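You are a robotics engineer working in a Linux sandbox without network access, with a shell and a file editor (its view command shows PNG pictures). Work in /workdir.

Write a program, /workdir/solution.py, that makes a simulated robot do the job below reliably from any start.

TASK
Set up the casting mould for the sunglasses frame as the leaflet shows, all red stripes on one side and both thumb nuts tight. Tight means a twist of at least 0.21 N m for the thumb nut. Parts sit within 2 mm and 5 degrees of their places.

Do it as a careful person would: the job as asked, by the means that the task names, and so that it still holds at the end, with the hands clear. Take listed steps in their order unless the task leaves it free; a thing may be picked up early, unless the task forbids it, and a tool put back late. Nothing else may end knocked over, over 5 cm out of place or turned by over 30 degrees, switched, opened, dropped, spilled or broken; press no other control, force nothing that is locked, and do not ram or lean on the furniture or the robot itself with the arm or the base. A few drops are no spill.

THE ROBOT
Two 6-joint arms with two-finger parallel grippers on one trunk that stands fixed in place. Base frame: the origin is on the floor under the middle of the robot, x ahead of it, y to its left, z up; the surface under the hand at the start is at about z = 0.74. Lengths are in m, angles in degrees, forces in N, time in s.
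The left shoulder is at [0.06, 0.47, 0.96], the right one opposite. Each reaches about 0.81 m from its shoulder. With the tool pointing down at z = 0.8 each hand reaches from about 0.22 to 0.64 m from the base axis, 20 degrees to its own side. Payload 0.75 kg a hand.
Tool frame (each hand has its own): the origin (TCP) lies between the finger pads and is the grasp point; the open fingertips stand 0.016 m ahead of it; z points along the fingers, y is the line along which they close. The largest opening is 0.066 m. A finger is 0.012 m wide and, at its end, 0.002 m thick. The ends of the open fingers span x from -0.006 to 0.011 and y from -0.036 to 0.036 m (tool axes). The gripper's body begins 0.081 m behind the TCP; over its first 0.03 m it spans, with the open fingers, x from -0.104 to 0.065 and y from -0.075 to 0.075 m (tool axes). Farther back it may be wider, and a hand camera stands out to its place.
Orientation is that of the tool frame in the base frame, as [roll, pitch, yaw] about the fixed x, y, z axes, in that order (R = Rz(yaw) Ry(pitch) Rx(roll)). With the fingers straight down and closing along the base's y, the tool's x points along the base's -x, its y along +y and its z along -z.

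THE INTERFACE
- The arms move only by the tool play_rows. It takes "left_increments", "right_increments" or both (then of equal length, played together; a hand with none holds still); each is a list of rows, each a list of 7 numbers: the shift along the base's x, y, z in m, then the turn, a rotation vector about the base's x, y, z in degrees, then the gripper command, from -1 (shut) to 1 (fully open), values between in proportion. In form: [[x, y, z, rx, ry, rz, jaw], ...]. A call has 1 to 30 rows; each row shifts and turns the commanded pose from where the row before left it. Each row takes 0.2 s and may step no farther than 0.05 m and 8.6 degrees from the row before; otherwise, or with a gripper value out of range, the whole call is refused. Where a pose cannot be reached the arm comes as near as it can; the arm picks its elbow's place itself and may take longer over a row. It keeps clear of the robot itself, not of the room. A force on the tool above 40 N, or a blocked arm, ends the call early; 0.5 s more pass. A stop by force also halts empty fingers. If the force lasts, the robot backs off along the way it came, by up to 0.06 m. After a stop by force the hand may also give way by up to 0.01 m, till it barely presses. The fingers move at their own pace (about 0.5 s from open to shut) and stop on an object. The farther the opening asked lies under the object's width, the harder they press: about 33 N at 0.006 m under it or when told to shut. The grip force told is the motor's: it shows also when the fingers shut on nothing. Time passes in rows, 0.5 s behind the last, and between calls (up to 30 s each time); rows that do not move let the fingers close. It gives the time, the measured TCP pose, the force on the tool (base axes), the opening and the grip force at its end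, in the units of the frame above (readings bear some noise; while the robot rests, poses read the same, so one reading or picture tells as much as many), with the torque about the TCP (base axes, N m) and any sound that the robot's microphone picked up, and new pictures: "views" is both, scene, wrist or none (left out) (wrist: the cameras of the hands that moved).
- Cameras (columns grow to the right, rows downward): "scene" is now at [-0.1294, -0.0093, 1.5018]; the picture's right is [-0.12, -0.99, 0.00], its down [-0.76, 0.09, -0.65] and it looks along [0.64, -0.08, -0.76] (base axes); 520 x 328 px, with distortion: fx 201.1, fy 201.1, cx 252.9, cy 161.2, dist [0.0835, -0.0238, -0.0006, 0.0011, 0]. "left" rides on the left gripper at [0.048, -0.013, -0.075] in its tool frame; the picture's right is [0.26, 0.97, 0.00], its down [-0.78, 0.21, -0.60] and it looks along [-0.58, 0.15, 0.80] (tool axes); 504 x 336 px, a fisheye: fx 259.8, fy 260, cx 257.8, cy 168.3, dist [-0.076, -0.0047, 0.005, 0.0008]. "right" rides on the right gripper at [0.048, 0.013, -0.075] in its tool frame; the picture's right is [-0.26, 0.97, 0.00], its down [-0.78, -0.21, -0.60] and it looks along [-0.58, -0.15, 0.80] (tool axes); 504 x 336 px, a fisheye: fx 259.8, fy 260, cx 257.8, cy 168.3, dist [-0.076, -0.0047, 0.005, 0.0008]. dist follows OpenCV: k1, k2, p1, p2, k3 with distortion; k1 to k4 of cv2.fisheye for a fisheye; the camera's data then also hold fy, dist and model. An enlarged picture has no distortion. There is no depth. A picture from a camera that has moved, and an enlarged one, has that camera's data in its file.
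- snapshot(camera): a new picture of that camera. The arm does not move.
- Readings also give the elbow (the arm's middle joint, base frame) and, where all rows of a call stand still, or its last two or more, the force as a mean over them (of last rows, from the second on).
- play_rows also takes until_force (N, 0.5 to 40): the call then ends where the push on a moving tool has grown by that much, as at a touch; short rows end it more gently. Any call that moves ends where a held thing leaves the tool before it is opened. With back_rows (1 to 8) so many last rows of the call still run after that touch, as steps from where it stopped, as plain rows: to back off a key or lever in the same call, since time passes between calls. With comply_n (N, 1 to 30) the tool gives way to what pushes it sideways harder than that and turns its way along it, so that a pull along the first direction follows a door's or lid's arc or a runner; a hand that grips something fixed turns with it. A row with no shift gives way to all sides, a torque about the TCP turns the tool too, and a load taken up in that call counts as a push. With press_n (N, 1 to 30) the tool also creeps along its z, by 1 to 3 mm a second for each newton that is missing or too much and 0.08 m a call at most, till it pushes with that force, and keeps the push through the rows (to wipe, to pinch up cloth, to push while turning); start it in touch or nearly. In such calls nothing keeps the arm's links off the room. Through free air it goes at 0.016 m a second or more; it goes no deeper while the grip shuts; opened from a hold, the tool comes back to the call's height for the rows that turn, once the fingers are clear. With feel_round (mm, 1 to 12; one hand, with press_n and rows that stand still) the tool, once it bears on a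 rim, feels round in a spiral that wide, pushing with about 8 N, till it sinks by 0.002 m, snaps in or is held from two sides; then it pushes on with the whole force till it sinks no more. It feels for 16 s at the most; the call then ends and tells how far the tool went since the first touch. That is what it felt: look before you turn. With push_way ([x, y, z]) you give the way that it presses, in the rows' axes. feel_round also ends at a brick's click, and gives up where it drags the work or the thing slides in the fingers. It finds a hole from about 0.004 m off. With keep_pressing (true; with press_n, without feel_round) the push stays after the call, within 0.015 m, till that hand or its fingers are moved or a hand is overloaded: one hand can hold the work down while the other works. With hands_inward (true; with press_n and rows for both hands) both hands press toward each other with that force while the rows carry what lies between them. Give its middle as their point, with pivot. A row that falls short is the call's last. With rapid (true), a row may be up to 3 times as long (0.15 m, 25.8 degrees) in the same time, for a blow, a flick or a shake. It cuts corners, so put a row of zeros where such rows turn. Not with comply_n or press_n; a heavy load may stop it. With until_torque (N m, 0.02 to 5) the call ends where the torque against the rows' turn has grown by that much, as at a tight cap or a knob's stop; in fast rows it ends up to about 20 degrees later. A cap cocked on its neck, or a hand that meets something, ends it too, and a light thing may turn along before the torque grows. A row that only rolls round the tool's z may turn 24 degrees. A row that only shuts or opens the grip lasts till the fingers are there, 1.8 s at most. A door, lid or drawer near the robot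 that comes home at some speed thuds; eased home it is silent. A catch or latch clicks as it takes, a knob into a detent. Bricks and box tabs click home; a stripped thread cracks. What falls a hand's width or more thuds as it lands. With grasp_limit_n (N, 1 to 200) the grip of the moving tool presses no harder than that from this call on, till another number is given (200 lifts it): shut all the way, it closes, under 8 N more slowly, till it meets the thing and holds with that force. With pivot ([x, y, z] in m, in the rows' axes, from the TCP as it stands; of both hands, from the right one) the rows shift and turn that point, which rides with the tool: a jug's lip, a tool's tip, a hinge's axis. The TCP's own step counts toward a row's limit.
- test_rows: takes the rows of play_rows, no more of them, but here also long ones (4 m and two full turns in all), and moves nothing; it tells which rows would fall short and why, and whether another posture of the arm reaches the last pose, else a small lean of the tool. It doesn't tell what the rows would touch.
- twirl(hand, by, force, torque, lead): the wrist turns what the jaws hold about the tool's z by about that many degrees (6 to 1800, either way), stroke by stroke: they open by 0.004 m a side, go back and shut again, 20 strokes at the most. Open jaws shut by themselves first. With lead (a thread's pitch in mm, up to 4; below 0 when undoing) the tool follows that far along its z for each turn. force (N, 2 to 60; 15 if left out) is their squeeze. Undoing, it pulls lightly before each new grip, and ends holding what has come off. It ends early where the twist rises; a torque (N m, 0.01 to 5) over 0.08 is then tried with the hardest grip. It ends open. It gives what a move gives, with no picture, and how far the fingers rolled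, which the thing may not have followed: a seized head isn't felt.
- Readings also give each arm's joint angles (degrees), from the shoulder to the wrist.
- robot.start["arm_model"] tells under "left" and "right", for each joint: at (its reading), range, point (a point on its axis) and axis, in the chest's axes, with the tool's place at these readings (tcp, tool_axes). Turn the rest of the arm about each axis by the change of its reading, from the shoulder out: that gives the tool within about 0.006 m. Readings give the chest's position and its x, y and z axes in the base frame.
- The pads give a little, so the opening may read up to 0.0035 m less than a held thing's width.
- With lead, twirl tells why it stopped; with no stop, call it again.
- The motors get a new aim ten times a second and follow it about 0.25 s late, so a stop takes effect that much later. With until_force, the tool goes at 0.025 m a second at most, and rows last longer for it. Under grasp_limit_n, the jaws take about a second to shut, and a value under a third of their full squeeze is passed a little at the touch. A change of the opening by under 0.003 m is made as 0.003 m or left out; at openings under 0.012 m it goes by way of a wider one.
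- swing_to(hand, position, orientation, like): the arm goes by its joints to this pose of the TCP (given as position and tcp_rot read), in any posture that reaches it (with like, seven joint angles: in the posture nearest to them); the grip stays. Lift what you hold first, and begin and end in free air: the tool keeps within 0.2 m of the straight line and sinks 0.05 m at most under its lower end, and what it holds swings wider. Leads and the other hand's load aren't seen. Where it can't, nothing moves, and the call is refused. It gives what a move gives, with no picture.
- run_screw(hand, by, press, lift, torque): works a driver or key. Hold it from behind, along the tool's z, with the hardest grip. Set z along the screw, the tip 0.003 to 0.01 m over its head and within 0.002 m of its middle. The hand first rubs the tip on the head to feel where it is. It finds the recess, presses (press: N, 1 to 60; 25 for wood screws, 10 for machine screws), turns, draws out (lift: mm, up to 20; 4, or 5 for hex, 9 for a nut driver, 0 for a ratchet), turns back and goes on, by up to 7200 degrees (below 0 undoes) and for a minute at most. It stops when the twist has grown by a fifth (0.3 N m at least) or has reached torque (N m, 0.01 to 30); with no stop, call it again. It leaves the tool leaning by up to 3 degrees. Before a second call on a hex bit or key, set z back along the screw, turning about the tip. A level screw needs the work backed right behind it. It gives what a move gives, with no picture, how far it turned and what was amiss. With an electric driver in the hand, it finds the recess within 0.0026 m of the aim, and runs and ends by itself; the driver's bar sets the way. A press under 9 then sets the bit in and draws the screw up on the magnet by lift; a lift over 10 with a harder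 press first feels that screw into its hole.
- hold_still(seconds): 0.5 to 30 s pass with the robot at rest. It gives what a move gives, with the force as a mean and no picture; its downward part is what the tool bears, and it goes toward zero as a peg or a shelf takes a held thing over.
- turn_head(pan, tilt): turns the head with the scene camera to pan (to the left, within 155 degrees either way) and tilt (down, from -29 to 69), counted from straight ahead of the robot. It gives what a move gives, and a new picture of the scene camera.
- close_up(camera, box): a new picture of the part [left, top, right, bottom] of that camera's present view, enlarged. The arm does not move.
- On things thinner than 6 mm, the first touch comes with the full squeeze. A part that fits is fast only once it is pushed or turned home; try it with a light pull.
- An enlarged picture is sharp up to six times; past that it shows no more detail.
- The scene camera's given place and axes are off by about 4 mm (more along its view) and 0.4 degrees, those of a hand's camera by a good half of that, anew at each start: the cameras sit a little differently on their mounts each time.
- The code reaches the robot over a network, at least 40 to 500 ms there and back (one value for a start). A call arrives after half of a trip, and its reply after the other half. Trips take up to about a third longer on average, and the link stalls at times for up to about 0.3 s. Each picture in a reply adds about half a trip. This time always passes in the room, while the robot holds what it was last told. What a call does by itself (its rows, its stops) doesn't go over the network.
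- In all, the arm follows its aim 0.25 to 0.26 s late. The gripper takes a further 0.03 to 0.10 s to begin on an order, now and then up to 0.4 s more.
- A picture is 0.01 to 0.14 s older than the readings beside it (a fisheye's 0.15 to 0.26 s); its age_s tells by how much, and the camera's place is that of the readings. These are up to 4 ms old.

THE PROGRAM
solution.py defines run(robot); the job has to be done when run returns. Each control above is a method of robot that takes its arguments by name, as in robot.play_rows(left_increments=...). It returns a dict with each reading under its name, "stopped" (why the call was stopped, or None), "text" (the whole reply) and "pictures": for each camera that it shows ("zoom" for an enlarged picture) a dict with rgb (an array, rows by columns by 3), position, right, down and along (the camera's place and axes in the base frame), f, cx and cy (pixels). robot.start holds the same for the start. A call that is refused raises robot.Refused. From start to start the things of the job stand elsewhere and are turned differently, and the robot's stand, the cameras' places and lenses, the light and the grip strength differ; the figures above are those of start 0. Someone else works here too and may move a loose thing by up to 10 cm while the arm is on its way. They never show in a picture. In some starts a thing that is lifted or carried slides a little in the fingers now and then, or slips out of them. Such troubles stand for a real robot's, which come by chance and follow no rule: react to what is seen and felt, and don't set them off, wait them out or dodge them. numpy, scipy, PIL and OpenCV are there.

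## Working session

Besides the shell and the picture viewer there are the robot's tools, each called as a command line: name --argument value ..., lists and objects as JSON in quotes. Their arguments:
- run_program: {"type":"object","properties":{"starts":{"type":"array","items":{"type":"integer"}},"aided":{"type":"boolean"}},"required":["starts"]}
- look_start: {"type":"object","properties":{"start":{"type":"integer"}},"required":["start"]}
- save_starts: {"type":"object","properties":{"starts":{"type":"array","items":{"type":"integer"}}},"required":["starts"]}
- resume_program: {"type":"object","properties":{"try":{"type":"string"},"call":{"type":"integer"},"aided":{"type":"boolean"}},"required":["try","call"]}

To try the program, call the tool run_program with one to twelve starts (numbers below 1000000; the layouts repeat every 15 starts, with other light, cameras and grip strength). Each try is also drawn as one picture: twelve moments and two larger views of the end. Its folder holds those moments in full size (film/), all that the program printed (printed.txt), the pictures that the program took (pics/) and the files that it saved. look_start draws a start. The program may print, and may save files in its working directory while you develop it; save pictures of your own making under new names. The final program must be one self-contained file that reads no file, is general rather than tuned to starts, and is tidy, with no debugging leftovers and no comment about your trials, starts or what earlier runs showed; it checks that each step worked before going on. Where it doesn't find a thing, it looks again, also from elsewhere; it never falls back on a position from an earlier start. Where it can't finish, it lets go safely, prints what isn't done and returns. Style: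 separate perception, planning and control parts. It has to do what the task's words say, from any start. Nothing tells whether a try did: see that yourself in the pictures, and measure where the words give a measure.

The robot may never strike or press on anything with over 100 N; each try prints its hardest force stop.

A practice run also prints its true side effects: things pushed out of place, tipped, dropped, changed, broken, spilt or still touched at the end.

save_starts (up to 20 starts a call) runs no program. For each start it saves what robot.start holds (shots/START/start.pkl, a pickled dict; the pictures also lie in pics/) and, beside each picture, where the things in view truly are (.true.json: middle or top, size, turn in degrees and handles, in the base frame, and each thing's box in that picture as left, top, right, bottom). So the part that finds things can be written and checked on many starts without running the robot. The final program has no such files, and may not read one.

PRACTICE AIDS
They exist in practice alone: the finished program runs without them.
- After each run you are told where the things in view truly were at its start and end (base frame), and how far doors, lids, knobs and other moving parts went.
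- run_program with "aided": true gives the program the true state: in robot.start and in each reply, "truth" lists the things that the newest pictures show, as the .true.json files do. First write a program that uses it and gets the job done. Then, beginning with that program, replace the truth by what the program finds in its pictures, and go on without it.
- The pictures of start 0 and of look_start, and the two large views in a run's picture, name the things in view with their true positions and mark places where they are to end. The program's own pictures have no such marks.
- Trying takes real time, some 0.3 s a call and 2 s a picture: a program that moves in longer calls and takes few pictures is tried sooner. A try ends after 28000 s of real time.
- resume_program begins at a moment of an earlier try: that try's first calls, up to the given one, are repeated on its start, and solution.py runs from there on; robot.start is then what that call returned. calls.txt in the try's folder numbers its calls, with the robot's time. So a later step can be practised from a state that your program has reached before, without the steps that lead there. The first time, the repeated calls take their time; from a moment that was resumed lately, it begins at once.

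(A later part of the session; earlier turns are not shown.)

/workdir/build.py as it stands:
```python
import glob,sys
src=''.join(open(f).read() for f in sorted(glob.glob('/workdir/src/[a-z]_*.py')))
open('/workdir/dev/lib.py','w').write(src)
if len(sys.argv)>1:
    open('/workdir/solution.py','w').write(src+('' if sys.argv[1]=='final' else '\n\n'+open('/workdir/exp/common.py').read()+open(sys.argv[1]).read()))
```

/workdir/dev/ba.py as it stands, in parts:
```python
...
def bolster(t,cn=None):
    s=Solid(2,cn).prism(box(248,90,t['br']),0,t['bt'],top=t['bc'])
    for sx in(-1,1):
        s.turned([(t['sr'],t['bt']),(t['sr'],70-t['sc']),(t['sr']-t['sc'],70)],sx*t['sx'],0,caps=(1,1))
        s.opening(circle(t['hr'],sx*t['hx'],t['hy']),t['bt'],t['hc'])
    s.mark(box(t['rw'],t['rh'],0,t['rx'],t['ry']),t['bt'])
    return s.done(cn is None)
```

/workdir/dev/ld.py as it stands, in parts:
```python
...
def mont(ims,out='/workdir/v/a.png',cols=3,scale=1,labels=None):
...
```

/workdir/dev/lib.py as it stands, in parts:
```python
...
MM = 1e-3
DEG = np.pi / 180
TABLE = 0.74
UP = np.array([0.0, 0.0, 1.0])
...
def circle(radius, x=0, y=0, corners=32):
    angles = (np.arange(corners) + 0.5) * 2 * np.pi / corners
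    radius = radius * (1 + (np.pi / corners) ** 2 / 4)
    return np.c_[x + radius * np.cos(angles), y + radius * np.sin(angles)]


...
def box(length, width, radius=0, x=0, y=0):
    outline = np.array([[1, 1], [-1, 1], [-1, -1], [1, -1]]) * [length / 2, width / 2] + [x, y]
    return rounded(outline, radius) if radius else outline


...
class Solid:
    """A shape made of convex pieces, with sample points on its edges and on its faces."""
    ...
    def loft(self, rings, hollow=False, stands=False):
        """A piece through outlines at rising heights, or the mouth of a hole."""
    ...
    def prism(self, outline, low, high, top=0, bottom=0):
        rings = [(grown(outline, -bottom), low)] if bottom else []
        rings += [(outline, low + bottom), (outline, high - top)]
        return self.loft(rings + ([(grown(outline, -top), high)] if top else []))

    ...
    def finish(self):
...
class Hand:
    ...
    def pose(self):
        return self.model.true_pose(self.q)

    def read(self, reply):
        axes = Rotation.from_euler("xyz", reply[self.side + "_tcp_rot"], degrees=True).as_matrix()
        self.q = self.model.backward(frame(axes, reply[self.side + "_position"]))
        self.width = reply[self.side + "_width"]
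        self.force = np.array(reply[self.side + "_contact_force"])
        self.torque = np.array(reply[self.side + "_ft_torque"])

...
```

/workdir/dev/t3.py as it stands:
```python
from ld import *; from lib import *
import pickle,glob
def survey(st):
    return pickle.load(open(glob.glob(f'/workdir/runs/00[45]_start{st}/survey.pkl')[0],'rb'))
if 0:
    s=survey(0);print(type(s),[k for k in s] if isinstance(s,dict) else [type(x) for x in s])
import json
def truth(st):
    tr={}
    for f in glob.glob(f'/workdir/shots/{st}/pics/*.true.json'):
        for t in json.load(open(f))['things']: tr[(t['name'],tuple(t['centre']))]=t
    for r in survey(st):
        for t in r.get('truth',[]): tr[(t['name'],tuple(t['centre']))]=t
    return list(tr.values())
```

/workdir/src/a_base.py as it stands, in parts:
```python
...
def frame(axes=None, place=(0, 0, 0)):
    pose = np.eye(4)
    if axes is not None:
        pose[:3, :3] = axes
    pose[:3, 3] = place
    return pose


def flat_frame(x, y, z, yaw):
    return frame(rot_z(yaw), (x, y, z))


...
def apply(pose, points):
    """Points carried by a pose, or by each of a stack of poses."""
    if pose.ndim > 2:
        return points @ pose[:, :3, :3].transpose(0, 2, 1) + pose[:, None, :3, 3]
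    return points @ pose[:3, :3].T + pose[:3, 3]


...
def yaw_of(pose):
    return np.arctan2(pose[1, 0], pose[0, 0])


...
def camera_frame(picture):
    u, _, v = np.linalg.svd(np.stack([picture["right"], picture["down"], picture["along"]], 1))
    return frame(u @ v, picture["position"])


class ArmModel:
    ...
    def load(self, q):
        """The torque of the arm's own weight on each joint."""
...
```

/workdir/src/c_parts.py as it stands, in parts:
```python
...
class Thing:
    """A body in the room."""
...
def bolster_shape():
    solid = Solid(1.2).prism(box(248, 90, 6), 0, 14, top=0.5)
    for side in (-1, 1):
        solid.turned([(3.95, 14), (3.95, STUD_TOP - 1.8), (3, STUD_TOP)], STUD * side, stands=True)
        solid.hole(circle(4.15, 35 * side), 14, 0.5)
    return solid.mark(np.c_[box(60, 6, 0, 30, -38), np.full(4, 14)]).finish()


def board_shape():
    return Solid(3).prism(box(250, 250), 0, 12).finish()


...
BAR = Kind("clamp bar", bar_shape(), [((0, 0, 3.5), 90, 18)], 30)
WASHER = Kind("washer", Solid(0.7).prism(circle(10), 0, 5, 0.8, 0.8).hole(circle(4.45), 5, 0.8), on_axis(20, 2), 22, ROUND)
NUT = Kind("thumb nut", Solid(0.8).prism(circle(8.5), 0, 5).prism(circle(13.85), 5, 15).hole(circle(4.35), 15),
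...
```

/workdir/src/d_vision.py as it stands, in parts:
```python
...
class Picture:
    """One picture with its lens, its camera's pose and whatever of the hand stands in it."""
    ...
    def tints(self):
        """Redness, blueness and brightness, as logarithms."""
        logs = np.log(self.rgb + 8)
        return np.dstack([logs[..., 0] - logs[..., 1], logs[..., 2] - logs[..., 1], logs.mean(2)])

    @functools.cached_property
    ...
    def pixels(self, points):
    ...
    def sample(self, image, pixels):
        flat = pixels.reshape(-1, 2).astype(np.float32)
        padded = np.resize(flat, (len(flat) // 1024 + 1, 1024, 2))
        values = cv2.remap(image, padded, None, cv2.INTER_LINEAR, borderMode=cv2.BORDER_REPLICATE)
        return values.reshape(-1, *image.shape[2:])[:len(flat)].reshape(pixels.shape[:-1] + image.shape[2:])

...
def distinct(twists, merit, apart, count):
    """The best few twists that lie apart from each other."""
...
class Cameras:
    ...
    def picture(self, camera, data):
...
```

```bash
cd /workdir && sed -i 's/prism(circle(10), 0, 5, 0.8, 0.8).hole(circle(4.45), 5, 0.8)/prism(circle(10), 0, 5, 0.3, 0.3).hole(circle(4.35), 5, 1)/' src/c_parts.py && cat > src/e_survey.py <<'E'


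class TableMap:
    """The scene picture laid flat on the table, with its tints counted from the table's own."""

    CELL, CORNER, CELLS = 2.5 * MM, np.array([0.15, -0.8]), (360, 600)

    def __init__(self, picture):
        self.picture = picture
        self.places = self.CORNER + self.CELL * np.moveaxis(np.indices(self.CELLS), 0, -1)
        tints = self.tints_at(0, 0)
        middle = tints[(np.abs(self.places - [0.55, -0.05]) < [0.2, 0.42]).all(-1)]
        counts, *bins = np.histogram2d(middle[:, 0], middle[:, 1], 100, [(-1, 1)] * 2)
        peak = np.unravel_index(ndimage.gaussian_filter(counts, 1.5).argmax(), counts.shape)
        self.tint = np.median(middle[np.hypot(middle[:, 0] - bins[0][peak[0]], middle[:, 1] - bins[1][peak[1]]) < 0.06], axis=0)
        self.bare = ndimage.binary_opening(likeness(tints - self.tint, "table") > 0.3, iterations=2)

    def tints_at(self, height, white):
        points = np.dstack([self.places, np.full(self.CELLS, TABLE + height)])
        return self.picture.sample(self.picture.tints, self.picture.pixels(points)) - np.float32(white)

    def rectangles(self, colour, height, size, count=1, around=None):
        """The poses on the table of the patches of this colour that are most like a rectangle of this size."""
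        tints = self.tints_at(height, self.tint)
        patch = likeness(tints, colour)
        rest = likeness(tints, around) if around else 1 - patch
        cells = np.round(np.array(size) / self.CELL).astype(int) | 1
        found, merits = [], []
        for yaw in np.arange(-180, -90 if size[0] == size[1] else 0, 2):
            turn = cv2.getRotationMatrix2D((300, 180), -yaw, 1) + [[0, 0, 50], [0, 0, 170]]
            inner, outer = (cv2.warpAffine(image, turn, (700, 700)) for image in (patch, rest))
            ring = [cv2.boxFilter(outer, -1, tuple(map(int, cells[::-1] + grow)), normalize=False) for grow in (10, 2)]
            merit = cv2.blur(inner, tuple(map(int, cells[::-1]))) * (ring[0] - ring[1]) / (np.prod(cells + 10) - np.prod(cells + 2))
            for _ in range(count):
                _, best, _, spot = cv2.minMaxLoc(merit)
                cv2.circle(merit, spot, int(cells.min()), 0, -1)
                found.append([*(self.CORNER + self.CELL * (cv2.invertAffineTransform(turn) @ [*spot, 1])[::-1]), yaw * DEG])
                merits.append(best)
        merits = np.where(np.array(merits) > 0.12, merits, -np.inf)
        return [flat_frame(x, y, TABLE, yaw) for x, y, yaw in distinct(np.array(found), merits, [min(size), min(size), np.inf], count)]

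    def uprights(self, bolster, things):
        """The wall at the table's right edge and the leaflet that stands behind the bolster."""
        x, y = np.moveaxis(self.places - bolster[:2, 3], -1, 0)
        regions, _ = ndimage.label(self.bare)
        top = regions == np.bincount(regions[self.bare & (np.abs(y) < 0.5) & (np.abs(x) < 0.2)]).argmax()
        edge = np.median([row[on].min() for row, on in zip(self.places[..., 1], top & (np.abs(x) < 0.15)) if on.any()])
        found = [Thing(Solid(20).prism(box(1000, 100, 0, 0, -50), 0, 600).finish(), flat_frame(0.5, edge, TABLE, 0))]
        covered = (~self.bare & (x > 0.06) & (x < 0.36) & (np.abs(y) < 0.45)).astype(np.uint8)
        for thing in things:
            outline = (apply(thing.pose, 1.1 * thing.solid.corners)[:, 1::-1] - self.CORNER[::-1]) / self.CELL
            cv2.fillConvexPoly(covered, cv2.convexHull(outline.astype(np.int32)), 0)
        regions, count = ndimage.label(ndimage.binary_opening(covered, np.ones((21, 21))))
        if count:
            foot = self.places[regions == np.bincount(regions[regions > 0]).argmax()] / MM
            foot = foot[ConvexHull(foot).vertices]
            found.append(Thing(Solid(20).loft([(foot, 0), (foot + [50, 0], 320)]).finish(), frame(None, UP * TABLE)))
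        return found
E
cat >> src/c_parts.py <<'E'

# Colours as redness, blueness and brightness counted from the table's, each with how far it may stray.
COLOURS = {"table": ((0, 0, 0), (0.06, 0.08, 0.7)), "wood": ((0.29, -0.23, 0.3), (0.09, 0.13, 0.7)),
           "grey": ((0.13, 0.1, 0.4), (0.06, 0.09, 0.5)), "teal": ((-0.7, -0.05, -0.2), (0.3, 0.15, 0.7)),
           "black": ((0.1, 0.05, -1.6), (0.25, 0.25, 0.45)), "red": ((1.2, -0.1, -0.2), (0.35, 0.2, 0.8))}


def likeness(tints, colour):
    middle, spread = np.float32(COLOURS[colour])
    return 1 / (1 + (((tints - middle) / spread) ** 2).sum(-1) ** 2 / 9)
E
python3 build.py && cd dev && cat > s1.py <<'E'
from t3 import *
import time
H=pickle.load(open('hints.pkl','rb'));ims=[]
for st in range(15):
    p=survey(st)[0]['pictures']['scene'];P=Picture(p,camera_frame(p));t0=time.time();M=TableMap(P)
    b=M.rectangles('grey',.014,(.248,.09),1,'table');bd=M.rectangles('wood',.012,(.25,.25),2,'table')
    pl=[M.rectangles(c,z,s) for c,z,s in(('grey',.033,(.224,.06)),('teal',.031,(.224,.06)),('black',.027,(.22,.018)))]
    th=[Thing(bolster_shape(),b[0])]+[Thing(board_shape(),x) for x in bd]
    U=M.uprights(b[0],th)
    f=lambda L:[(*np.round(x[:2,3],3).tolist(),round(yaw_of(x)/DEG)) for x in L]
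    print(st,f(b),f(bd),[f(x) for x in pl],round(U[0].pose[1,3],3),'%.1f'%(time.time()-t0))
    im=P.sample(P.rgb,P.pixels(np.dstack([M.places,np.full(M.CELLS,TABLE)]))).astype(np.uint8);im[M.bare]=im[M.bare]//2+np.uint8([0,80,0])
    for t in th+U[1:]:
        c=apply(t.pose,t.solid.corners);c=c[c[:,2]<.76];cv2.polylines(im,[cv2.convexHull(((c[:,1::-1]-M.CORNER[::-1])/M.CELL).astype(np.int32))],True,(255,0,255),2)
    ims.append(im[::-1,::-1])
mont(ims,cols=5,scale=.52)
E
python3 s1.py
```

```text
0 [(0.533, -0.045, -90)] [(0.492, -0.322, -180), (0.517, 0.26, -106)] [[(0.443, 0.284, -106)], [(0.532, 0.258, -106)], [(0.2, -0.598, -90)]] -0.65 2.2
1 [(0.475, -0.098, -90)] [(0.437, -0.37, -180), (0.431, 0.184, -96)] [[(0.352, 0.197, -96)], [(0.446, 0.185, -96)], [(0.209, 0.296, -92)]] -0.76 2.1
2 [(0.485, -0.045, -90)] [(0.496, -0.33, -164), (0.474, 0.255, -172)] [[(0.396, 0.25, -82)], [(0.488, 0.26, -82)], [(0.218, 0.342, -90)]] -0.8 2.1
3 [(0.625, -0.052, -90)] [(0.542, -0.327, -180), (0.58, 0.223, -180)] [[(0.503, 0.228, -90)], [(0.598, 0.225, -90)], [(0.193, -0.565, -90)]] -0.798 2.1
4 [(0.473, -0.035, -90)] [(0.44, -0.312, -180), (0.463, 0.251, -170)] [[(0.384, 0.239, -80)], [(0.475, 0.253, -80)], [(0.552, 0.266, -80)]] -0.8 2.2
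5 [(0.525, -0.04, -90)] [(0.49, -0.317, -180), (0.5, 0.244, -100)] [[(0.422, 0.263, -100)], [(0.512, 0.245, -100)], [(0.589, 0.231, -100)]] -0.643 2.2
6 [(0.475, -0.1, -90)] [(0.436, -0.379, -92), (0.441, 0.202, -156)] [[(0.366, 0.169, -66)], [(0.452, 0.21, -66)], [(0.522, 0.241, -66)]] -0.712 2.3
7 [(0.53, -0.045, -90)] [(0.494, -0.324, -178), (0.528, 0.268, -172)] [[(0.449, 0.261, -80)], [(0.541, 0.272, -80)], [(0.619, 0.283, -82)]] -0.653 2.1
8 [(0.523, -0.052, -90)] [(0.49, -0.33, -180), (0.52, 0.223, -180)] [[(0.443, 0.228, -90)], [(0.535, 0.228, -90)], [(0.612, 0.225, -90)]] -0.8 2.1
9 [(0.52, -0.04, -92)] [(0.482, -0.315, -180), (0.504, 0.263, -156)] [[(0.432, 0.228, -66)], [(0.516, 0.268, -66)], [(0.588, 0.303, -66)]] -0.633 2.1
10 [(0.483, -0.095, -90)] [(0.445, -0.372, -180), (0.44, 0.222, -160)] [[(0.366, 0.192, -70)], [(0.454, 0.227, -70)], [(0.528, 0.255, -68)]] -0.7 2.1
11 [(0.578, -0.095, -90)] [(0.537, -0.372, -180), (0.558, 0.201, -106)] [[(0.481, 0.226, -106)], [(0.573, 0.2, -106)], [(0.647, 0.176, -108)]] -0.8 2.1
12 [(0.568, -0.088, -90)] [(0.532, -0.367, -180), (0.572, 0.217, -102)] [[(0.495, 0.238, -102)], [(0.588, 0.218, -102)], [(0.188, -0.572, -90)]] -0.695 2.2
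13 [(0.535, -0.04, -90)] [(0.501, -0.325, -166), (0.51, 0.244, -94)] [[(0.431, 0.253, -94)], [(0.525, 0.248, -92)], [(0.605, 0.243, -94)]] -0.8 2.2
14 [(0.483, -0.037, -90)] [(0.45, -0.312, -180), (0.468, 0.27, -168)] [[(0.389, 0.258, -78)], [(0.48, 0.272, -78)], [(0.218, 0.347, -90)]] -0.643 2.2
```

View /workdir/v/a.png

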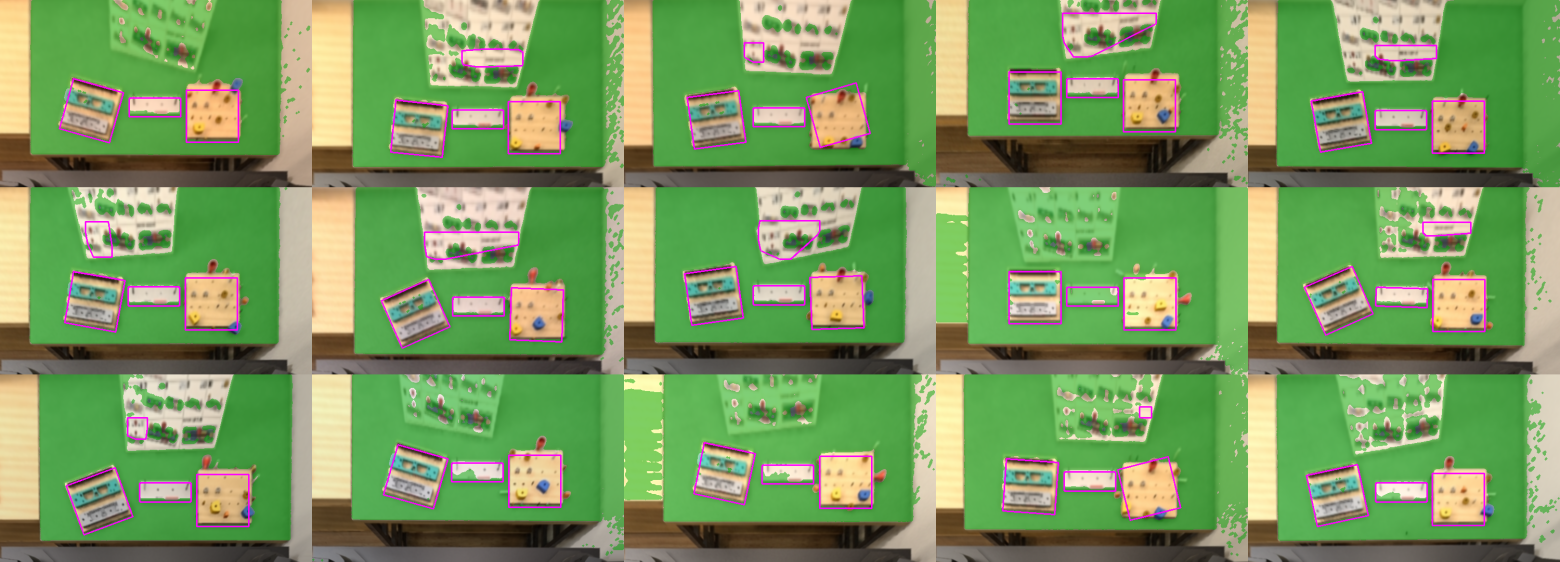

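```bash
cd /workdir/dev && cat > s2.py <<'E'
from t3 import *
np.set_printoptions(precision=2)
out=[]
for st in range(15):
    p=survey(st)[0]['pictures']['scene'];P=Picture(p,camera_frame(p));M=TableMap(P)
    b=M.rectangles('grey',.014,(.248,.09),1,'table')[0][:2,3];T=M.tints_at(0,M.tint);rgb=P.sample(P.rgb,P.pixels(np.dstack([M.places,np.full(M.CELLS,TABLE)])))
    def reg(x0,x1,y0,y1,im=T):
        d=M.places-b;return im[(d[...,0]>x0)&(d[...,0]<x1)&(d[...,1]>y0)&(d[...,1]<y1)]
    tb=np.r_[reg(-.2,.4,-.57,-.5),reg(-.2,.4,.5,.55),reg(-.2,-.08,-.1,.1)]
    lf=reg(.32,.42,-.1,.1);lf=lf[lf[:,2]>np.percentile(lf[:,2],60)]
    wd=reg(-.1,.03,-.36,-.2)
    print(st,np.median(reg(-.2,-.08,-.1,.1,rgb),0).round(),'tab',np.percentile(tb,2,0),np.percentile(tb,98,0),'leaf',np.median(lf,0),'wall',np.median(reg(0,.3,-.69,-.64),0),'wood',np.median(wd,0),'bol',np.median(reg(0,.03,-.07,.07),0))
E
python3 s2.py
```

```text
0 [170. 168. 136.] tab [-0.01 -0.02 -0.24] [0.01 0.02 0.1 ] leaf [0.04 0.05 0.37] wall [0.13 0.05 0.15] wood [ 0.26 -0.2   0.12] bol [0.14 0.07 0.3 ]
1 [154. 163. 134.] tab [-0.02 -0.03 -0.24] [0.01 0.01 0.12] leaf [0.13 0.05 0.36] wall [0.12 0.04 0.18] wood [ 0.27 -0.2   0.17] bol [0.14 0.08 0.29]
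2 [152. 158. 133.] tab [-0.02 -0.03 -0.25] [0.01 0.02 0.07] leaf [0.14 0.04 0.36] wall [0.12 0.04 0.12] wood [ 0.27 -0.2   0.16] bol [0.14 0.08 0.32]
3 [156. 166. 137.] tab [-0.02 -0.03 -0.2 ] [0.01 0.02 0.1 ] leaf [0.14 0.05 0.34] wall [0.12 0.04 0.2 ] wood [ 0.28 -0.2   0.14] bol [0.14 0.07 0.29]
4 [142. 154. 129.] tab [-0.02 -0.02 -0.22] [0.01 0.02 0.15] leaf [0.15 0.05 0.39] wall [0.12 0.05 0.18] wood [ 0.28 -0.2   0.17] bol [0.14 0.08 0.36]
5 [154. 169. 145.] tab [-0.02 -0.02 -0.2 ] [0.01 0.02 0.13] leaf [0.14 0.05 0.36] wall [0.13 0.05 0.19] wood [ 0.27 -0.2   0.17] bol [0.14 0.07 0.31]
6 [152. 159. 141.] tab [-0.02 -0.02 -0.23] [0.01 0.02 0.12] leaf [0.15 0.04 0.33] wall [0.12 0.04 0.19] wood [ 0.27 -0.19  0.15] bol [0.14 0.07 0.29]
7 [150. 167. 144.] tab [-0.01 -0.02 -0.23] [0.01 0.02 0.1 ] leaf [0.15 0.04 0.32] wall [0.13 0.05 0.18] wood [ 0.28 -0.2   0.16] bol [0.14 0.07 0.3 ]
8 [191. 202. 173.] tab [-0.02 -0.02 -0.18] [0.01 0.01 0.11] leaf [0.06 0.09 0.29] wall [0.12 0.04 0.2 ] wood [ 0.13 -0.17  0.16] bol [0.06 0.08 0.3 ]
9 [170. 179. 152.] tab [-0.01 -0.03 -0.28] [0.01 0.02 0.08] leaf [0.11 0.04 0.31] wall [0.13 0.05 0.15] wood [ 0.24 -0.19  0.16] bol [0.14 0.07 0.3 ]
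10 [140. 155. 135.] tab [-0.01 -0.02 -0.26] [0.01 0.02 0.08] leaf [0.14 0.04 0.36] wall [0.13 0.05 0.14] wood [ 0.28 -0.2   0.13] bol [0.14 0.07 0.29]
11 [165. 181. 162.] tab [-0.02 -0.02 -0.21] [0.01 0.01 0.06] leaf [0.08 0.08 0.34] wall [0.12 0.04 0.14] wood [ 0.2  -0.17  0.15] bol [0.13 0.07 0.3 ]
12 [178. 190. 160.] tab [-0.02 -0.02 -0.22] [0.01 0.01 0.1 ] leaf [0.06 0.07 0.32] wall [0.12 0.05 0.19] wood [ 0.19 -0.19  0.13] bol [0.13 0.07 0.27]
13 [167. 178. 149.] tab [-0.02 -0.02 -0.22] [0.01 0.01 0.11] leaf [0.09 0.05 0.36] wall [0.12 0.04 0.16] wood [ 0.26 -0.19  0.16] bol [0.14 0.08 0.31]
14 [170. 185. 160.] tab [-0.02 -0.01 -0.22] [0.01 0.02 0.09] leaf [0.1  0.04 0.33] wall [0.12 0.05 0.18] wood [ 0.25 -0.19  0.15] bol [0.13 0.07 0.32]
```

```bash
cd /workdir && python3 - <<'E'
p='src/c_parts.py';s=open(p).read()
s=s[:s.index('# Colours as redness')]+'''# Colours as redness, blueness and brightness counted from the table's, each with how far it may stray.
COLOURS = {"table": ((0, 0, -0.2), (0.03, 0.04, 0.35)), "wood": ((0.28, -0.21, 0.1), (0.07, 0.1, 0.5)),
           "grey": ((0.13, 0.1, 0.2), (0.045, 0.07, 0.4)), "teal": ((-0.65, -0.05, -0.2), (0.25, 0.15, 0.6)),
           "black": ((0.1, 0.05, -1.6), (0.25, 0.25, 0.45)), "red": ((1.2, -0.1, -0.2), (0.35, 0.2, 0.8))}


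def likeness(tints, colour):
    """From 0 to 1. Where the picture is burnt out, a colour looks less red than it is."""
    middle, spread = np.float32(COLOURS[colour])
    off = (tints[..., :3] - middle) / spread
    burnt = tints[..., 3]
    off[..., 0] = np.maximum(off[..., 0], off[..., 0] * (1 - 0.6 * burnt))
    return (1 - burnt * (colour == "table")) / (1 + (off ** 2).sum(-1) ** 2 / 9)
'''
open(p,'w').write(s)
p='src/d_vision.py';s=open(p).read()
s=s.replace('''        """Redness, blueness and brightness, as logarithms."""
        logs = np.log(self.rgb + 8)
        return np.dstack([logs[..., 0] - logs[..., 1], logs[..., 2] - logs[..., 1], logs.mean(2)])
''','''        """Redness, blueness and brightness, as logarithms, and whether the red is burnt out."""
        logs, burnt = np.log(self.rgb + 8), np.clip((self.rgb[..., 0] - 244) / 8, 0, 1)
        return np.dstack([logs[..., 0] - logs[..., 1], logs[..., 2] - logs[..., 1], logs.mean(2), burnt])
''')
open(p,'w').write(s)
p='src/e_survey.py';s=open(p).read()
s=s.replace('''        self.bare = ndimage.binary_opening(likeness(tints - self.tint, "table") > 0.3, iterations=2)
''','''        self.bare = ndimage.binary_opening(likeness(tints - self.tint, "table") > 0.3, iterations=2)
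        regions, _ = ndimage.label(self.bare)
        cells = np.argwhere(regions == np.bincount(regions[self.bare]).argmax())
        self.top = cv2.fillConvexPoly(np.zeros(self.CELLS, np.uint8), cv2.convexHull(cells[:, ::-1].astype(np.int32)), 1) > 0
''')
s=s.replace("patch = likeness(tints, colour)\n","patch = likeness(tints, colour) * self.top\n")
s=s.replace('''        regions, _ = ndimage.label(self.bare)
        top = regions == np.bincount(regions[self.bare & (np.abs(y) < 0.5) & (np.abs(x) < 0.2)]).argmax()
        edge = np.median([row[on].min() for row, on in zip(self.places[..., 1], top & (np.abs(x) < 0.15)) if on.any()])
''','''        edge = self.places[self.top & (np.abs(x) < 0.1), 1].min()
''')
s=s.replace("< 0.06], axis=0)","< 0.04], axis=0)").replace("[(-1, 1)] * 2)","[(-0.6, 0.6)] * 2)")
open(p,'w').write(s)
E
python3 build.py && cd dev && python3 s1.py
```

```text
0 [(0.535, -0.045, -90)] [(0.49, -0.315, -180), (0.517, 0.257, -106)] [[(0.441, 0.284, -106)], [(0.532, 0.258, -106)], [(0.609, 0.236, -106)]] -0.638 2.3
1 [(0.478, -0.098, -90)] [(0.435, -0.367, -180), (0.428, 0.184, -98)] [[(0.352, 0.197, -96)], [(0.446, 0.185, -96)], [(0.523, 0.177, -96)]] -0.7 2.2
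2 [(0.485, -0.045, -90)] [(0.505, -0.34, -180), (0.471, 0.255, -172)] [[(0.394, 0.249, -82)], [(0.488, 0.26, -82)], [(0.567, 0.274, -82)]] -0.65 2.3
3 [(0.628, -0.052, -90)] [(0.54, -0.322, -180), (0.58, 0.223, -180)] [[(0.503, 0.228, -90)], [(0.598, 0.225, -90)], [(0.678, 0.222, -90)]] -0.655 2.5
4 [(0.473, -0.035, -90)] [(0.42, -0.312, -180), (0.463, 0.251, -170)] [[(0.382, 0.239, -80)], [(0.475, 0.253, -80)], [(0.552, 0.266, -80)]] -0.622 2.4
5 [(0.525, -0.04, -90)] [(0.5, -0.36, -156), (0.5, 0.244, -100)] [[(0.419, 0.261, -100)], [(0.512, 0.245, -100)], [(0.589, 0.231, -100)]] -0.633 2.2
6 [(0.475, -0.1, -90)] [(0.43, -0.39, -180), (0.439, 0.201, -156)] [[(0.366, 0.169, -66)], [(0.452, 0.21, -66)], [(0.522, 0.241, -66)]] -0.698 2.3
7 [(0.533, -0.045, -90)] [(0.485, -0.309, -96), (0.525, 0.268, -172)] [[(0.448, 0.262, -82)], [(0.541, 0.272, -80)], [(0.619, 0.283, -82)]] -0.645 2.3
8 [(0.525, -0.052, -90)] [(0.483, -0.321, -92), (0.52, 0.223, -180)] [[(0.44, 0.228, -90)], [(0.535, 0.228, -90)], [(0.612, 0.225, -90)]] -0.648 2.3
9 [(0.52, -0.04, -92)] [(0.479, -0.336, -126), (0.502, 0.262, -156)] [[(0.432, 0.228, -66)], [(0.516, 0.268, -66)], [(0.588, 0.303, -66)]] -0.625 2.2
10 [(0.483, -0.095, -90)] [(0.442, -0.37, -180), (0.438, 0.221, -160)] [[(0.366, 0.192, -70)], [(0.454, 0.227, -70)], [(0.528, 0.255, -68)]] -0.695 2.3
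11 [(0.578, -0.094, -92)] [(0.53, -0.37, -180), (0.557, 0.199, -106)] [[(0.481, 0.226, -106)], [(0.573, 0.2, -106)], [(0.647, 0.176, -108)]] -0.688 2.2
12 [(0.57, -0.088, -90)] [(0.549, -0.417, -116), (0.57, 0.217, -102)] [[(0.495, 0.238, -102)], [(0.588, 0.218, -102)], [(0.663, 0.2, -102)]] -0.682 2.2
13 [(0.535, -0.04, -90)] [(0.5, -0.368, -110), (0.508, 0.245, -94)] [[(0.43, 0.254, -92)], [(0.525, 0.248, -92)], [(0.605, 0.243, -94)]] -0.645 2.3
14 [(0.483, -0.037, -90)] [(0.445, -0.305, -180), (0.468, 0.27, -168)] [[(0.389, 0.258, -78)], [(0.48, 0.272, -78)], [(0.556, 0.288, -78)]] -0.63 2.1
```

```bash
cd /workdir && python3 - <<'E'
p='src/e_survey.py';s=open(p).read()
s=s.replace(", count=1, around=None):",", count=1):")
s=s.replace('''        tints = self.tints_at(height, self.tint)
        patch = likeness(tints, colour) * self.top
        rest = likeness(tints, around) if around else 1 - patch
''','''        patch = likeness(self.tints_at(height, self.tint), colour) * self.top
''')
s=s.replace('''            inner, outer = (cv2.warpAffine(image, turn, (700, 700)) for image in (patch, rest))
            ring = [cv2.boxFilter(outer, -1, tuple(map(int, cells[::-1] + grow)), normalize=False) for grow in (10, 2)]
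            merit = cv2.blur(inner, tuple(map(int, cells[::-1]))) * (ring[0] - ring[1]) / (np.prod(cells + 10) - np.prod(cells + 2))
''','''            turned = cv2.warpAffine(patch, turn, (700, 700))
            inner, outer = (cv2.boxFilter(turned, -1, (cells[::-1] + grow).tolist(), normalize=False) for grow in (0, 8))
            merit = inner / cells.prod() - (outer - inner) / ((cells + 8).prod() - cells.prod())
''')
open(p,'w').write(s)
E
python3 build.py && cd dev && sed -i "s/,1,'table')/)/; s/,2,'table')/,2)/" s1.py && python3 s1.py
```

```text
0 [(0.535, -0.045, -90)] [(0.497, -0.322, -180), (0.514, 0.258, -106)] [[(0.441, 0.284, -106)], [(0.532, 0.258, -106)], [(0.609, 0.236, -106)]] -0.638 1.9
1 [(0.478, -0.098, -90)] [(0.445, -0.377, -180), (0.431, 0.184, -96)] [[(0.352, 0.197, -96)], [(0.446, 0.185, -96)], [(0.523, 0.177, -96)]] -0.7 1.8
2 [(0.485, -0.045, -90)] [(0.457, -0.327, -180), (0.474, 0.255, -172)] [[(0.394, 0.249, -82)], [(0.488, 0.26, -82)], [(0.567, 0.274, -82)]] -0.65 1.7
3 [(0.628, -0.052, -90)] [(0.547, -0.332, -180), (0.58, 0.223, -180)] [[(0.503, 0.228, -90)], [(0.598, 0.225, -90)], [(0.678, 0.222, -90)]] -0.655 1.8
4 [(0.475, -0.037, -90)] [(0.442, -0.312, -180), (0.461, 0.25, -170)] [[(0.382, 0.239, -80)], [(0.475, 0.253, -80)], [(0.552, 0.266, -80)]] -0.622 1.8
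5 [(0.525, -0.04, -90)] [(0.497, -0.317, -180), (0.497, 0.245, -100)] [[(0.419, 0.261, -100)], [(0.512, 0.245, -100)], [(0.591, 0.231, -100)]] -0.633 1.8
6 [(0.475, -0.1, -90)] [(0.442, -0.38, -180), (0.438, 0.203, -156)] [[(0.366, 0.169, -66)], [(0.449, 0.209, -66)], [(0.522, 0.241, -66)]] -0.698 1.5
7 [(0.533, -0.045, -90)] [(0.5, -0.325, -180), (0.528, 0.268, -172)] [[(0.448, 0.259, -82)], [(0.541, 0.272, -80)], [(0.619, 0.283, -82)]] -0.645 1.8
8 [(0.525, -0.052, -90)] [(0.49, -0.332, -180), (0.517, 0.223, -180)] [[(0.44, 0.228, -90)], [(0.535, 0.225, -90)], [(0.612, 0.225, -90)]] -0.648 1.8
9 [(0.523, -0.04, -90)] [(0.487, -0.315, -180), (0.501, 0.264, -156)] [[(0.431, 0.231, -66)], [(0.516, 0.268, -66)], [(0.588, 0.303, -66)]] -0.625 1.9
10 [(0.483, -0.095, -90)] [(0.452, -0.375, -180), (0.44, 0.222, -160)] [[(0.365, 0.192, -68)], [(0.453, 0.228, -68)], [(0.528, 0.256, -70)]] -0.695 1.8
11 [(0.578, -0.094, -92)] [(0.542, -0.372, -180), (0.555, 0.2, -106)] [[(0.481, 0.226, -106)], [(0.573, 0.2, -106)], [(0.647, 0.176, -108)]] -0.688 1.7
12 [(0.57, -0.09, -90)] [(0.532, -0.367, -180), (0.57, 0.217, -102)] [[(0.495, 0.236, -102)], [(0.588, 0.218, -102)], [(0.663, 0.2, -102)]] -0.682 1.7
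13 [(0.538, -0.04, -90)] [(0.482, -0.324, -178), (0.51, 0.243, -92)] [[(0.43, 0.254, -92)], [(0.525, 0.248, -92)], [(0.605, 0.243, -94)]] -0.645 1.7
14 [(0.485, -0.037, -90)] [(0.452, -0.315, -180), (0.466, 0.267, -168)] [[(0.387, 0.255, -78)], [(0.48, 0.272, -78)], [(0.556, 0.288, -78)]] -0.63 1.7
```

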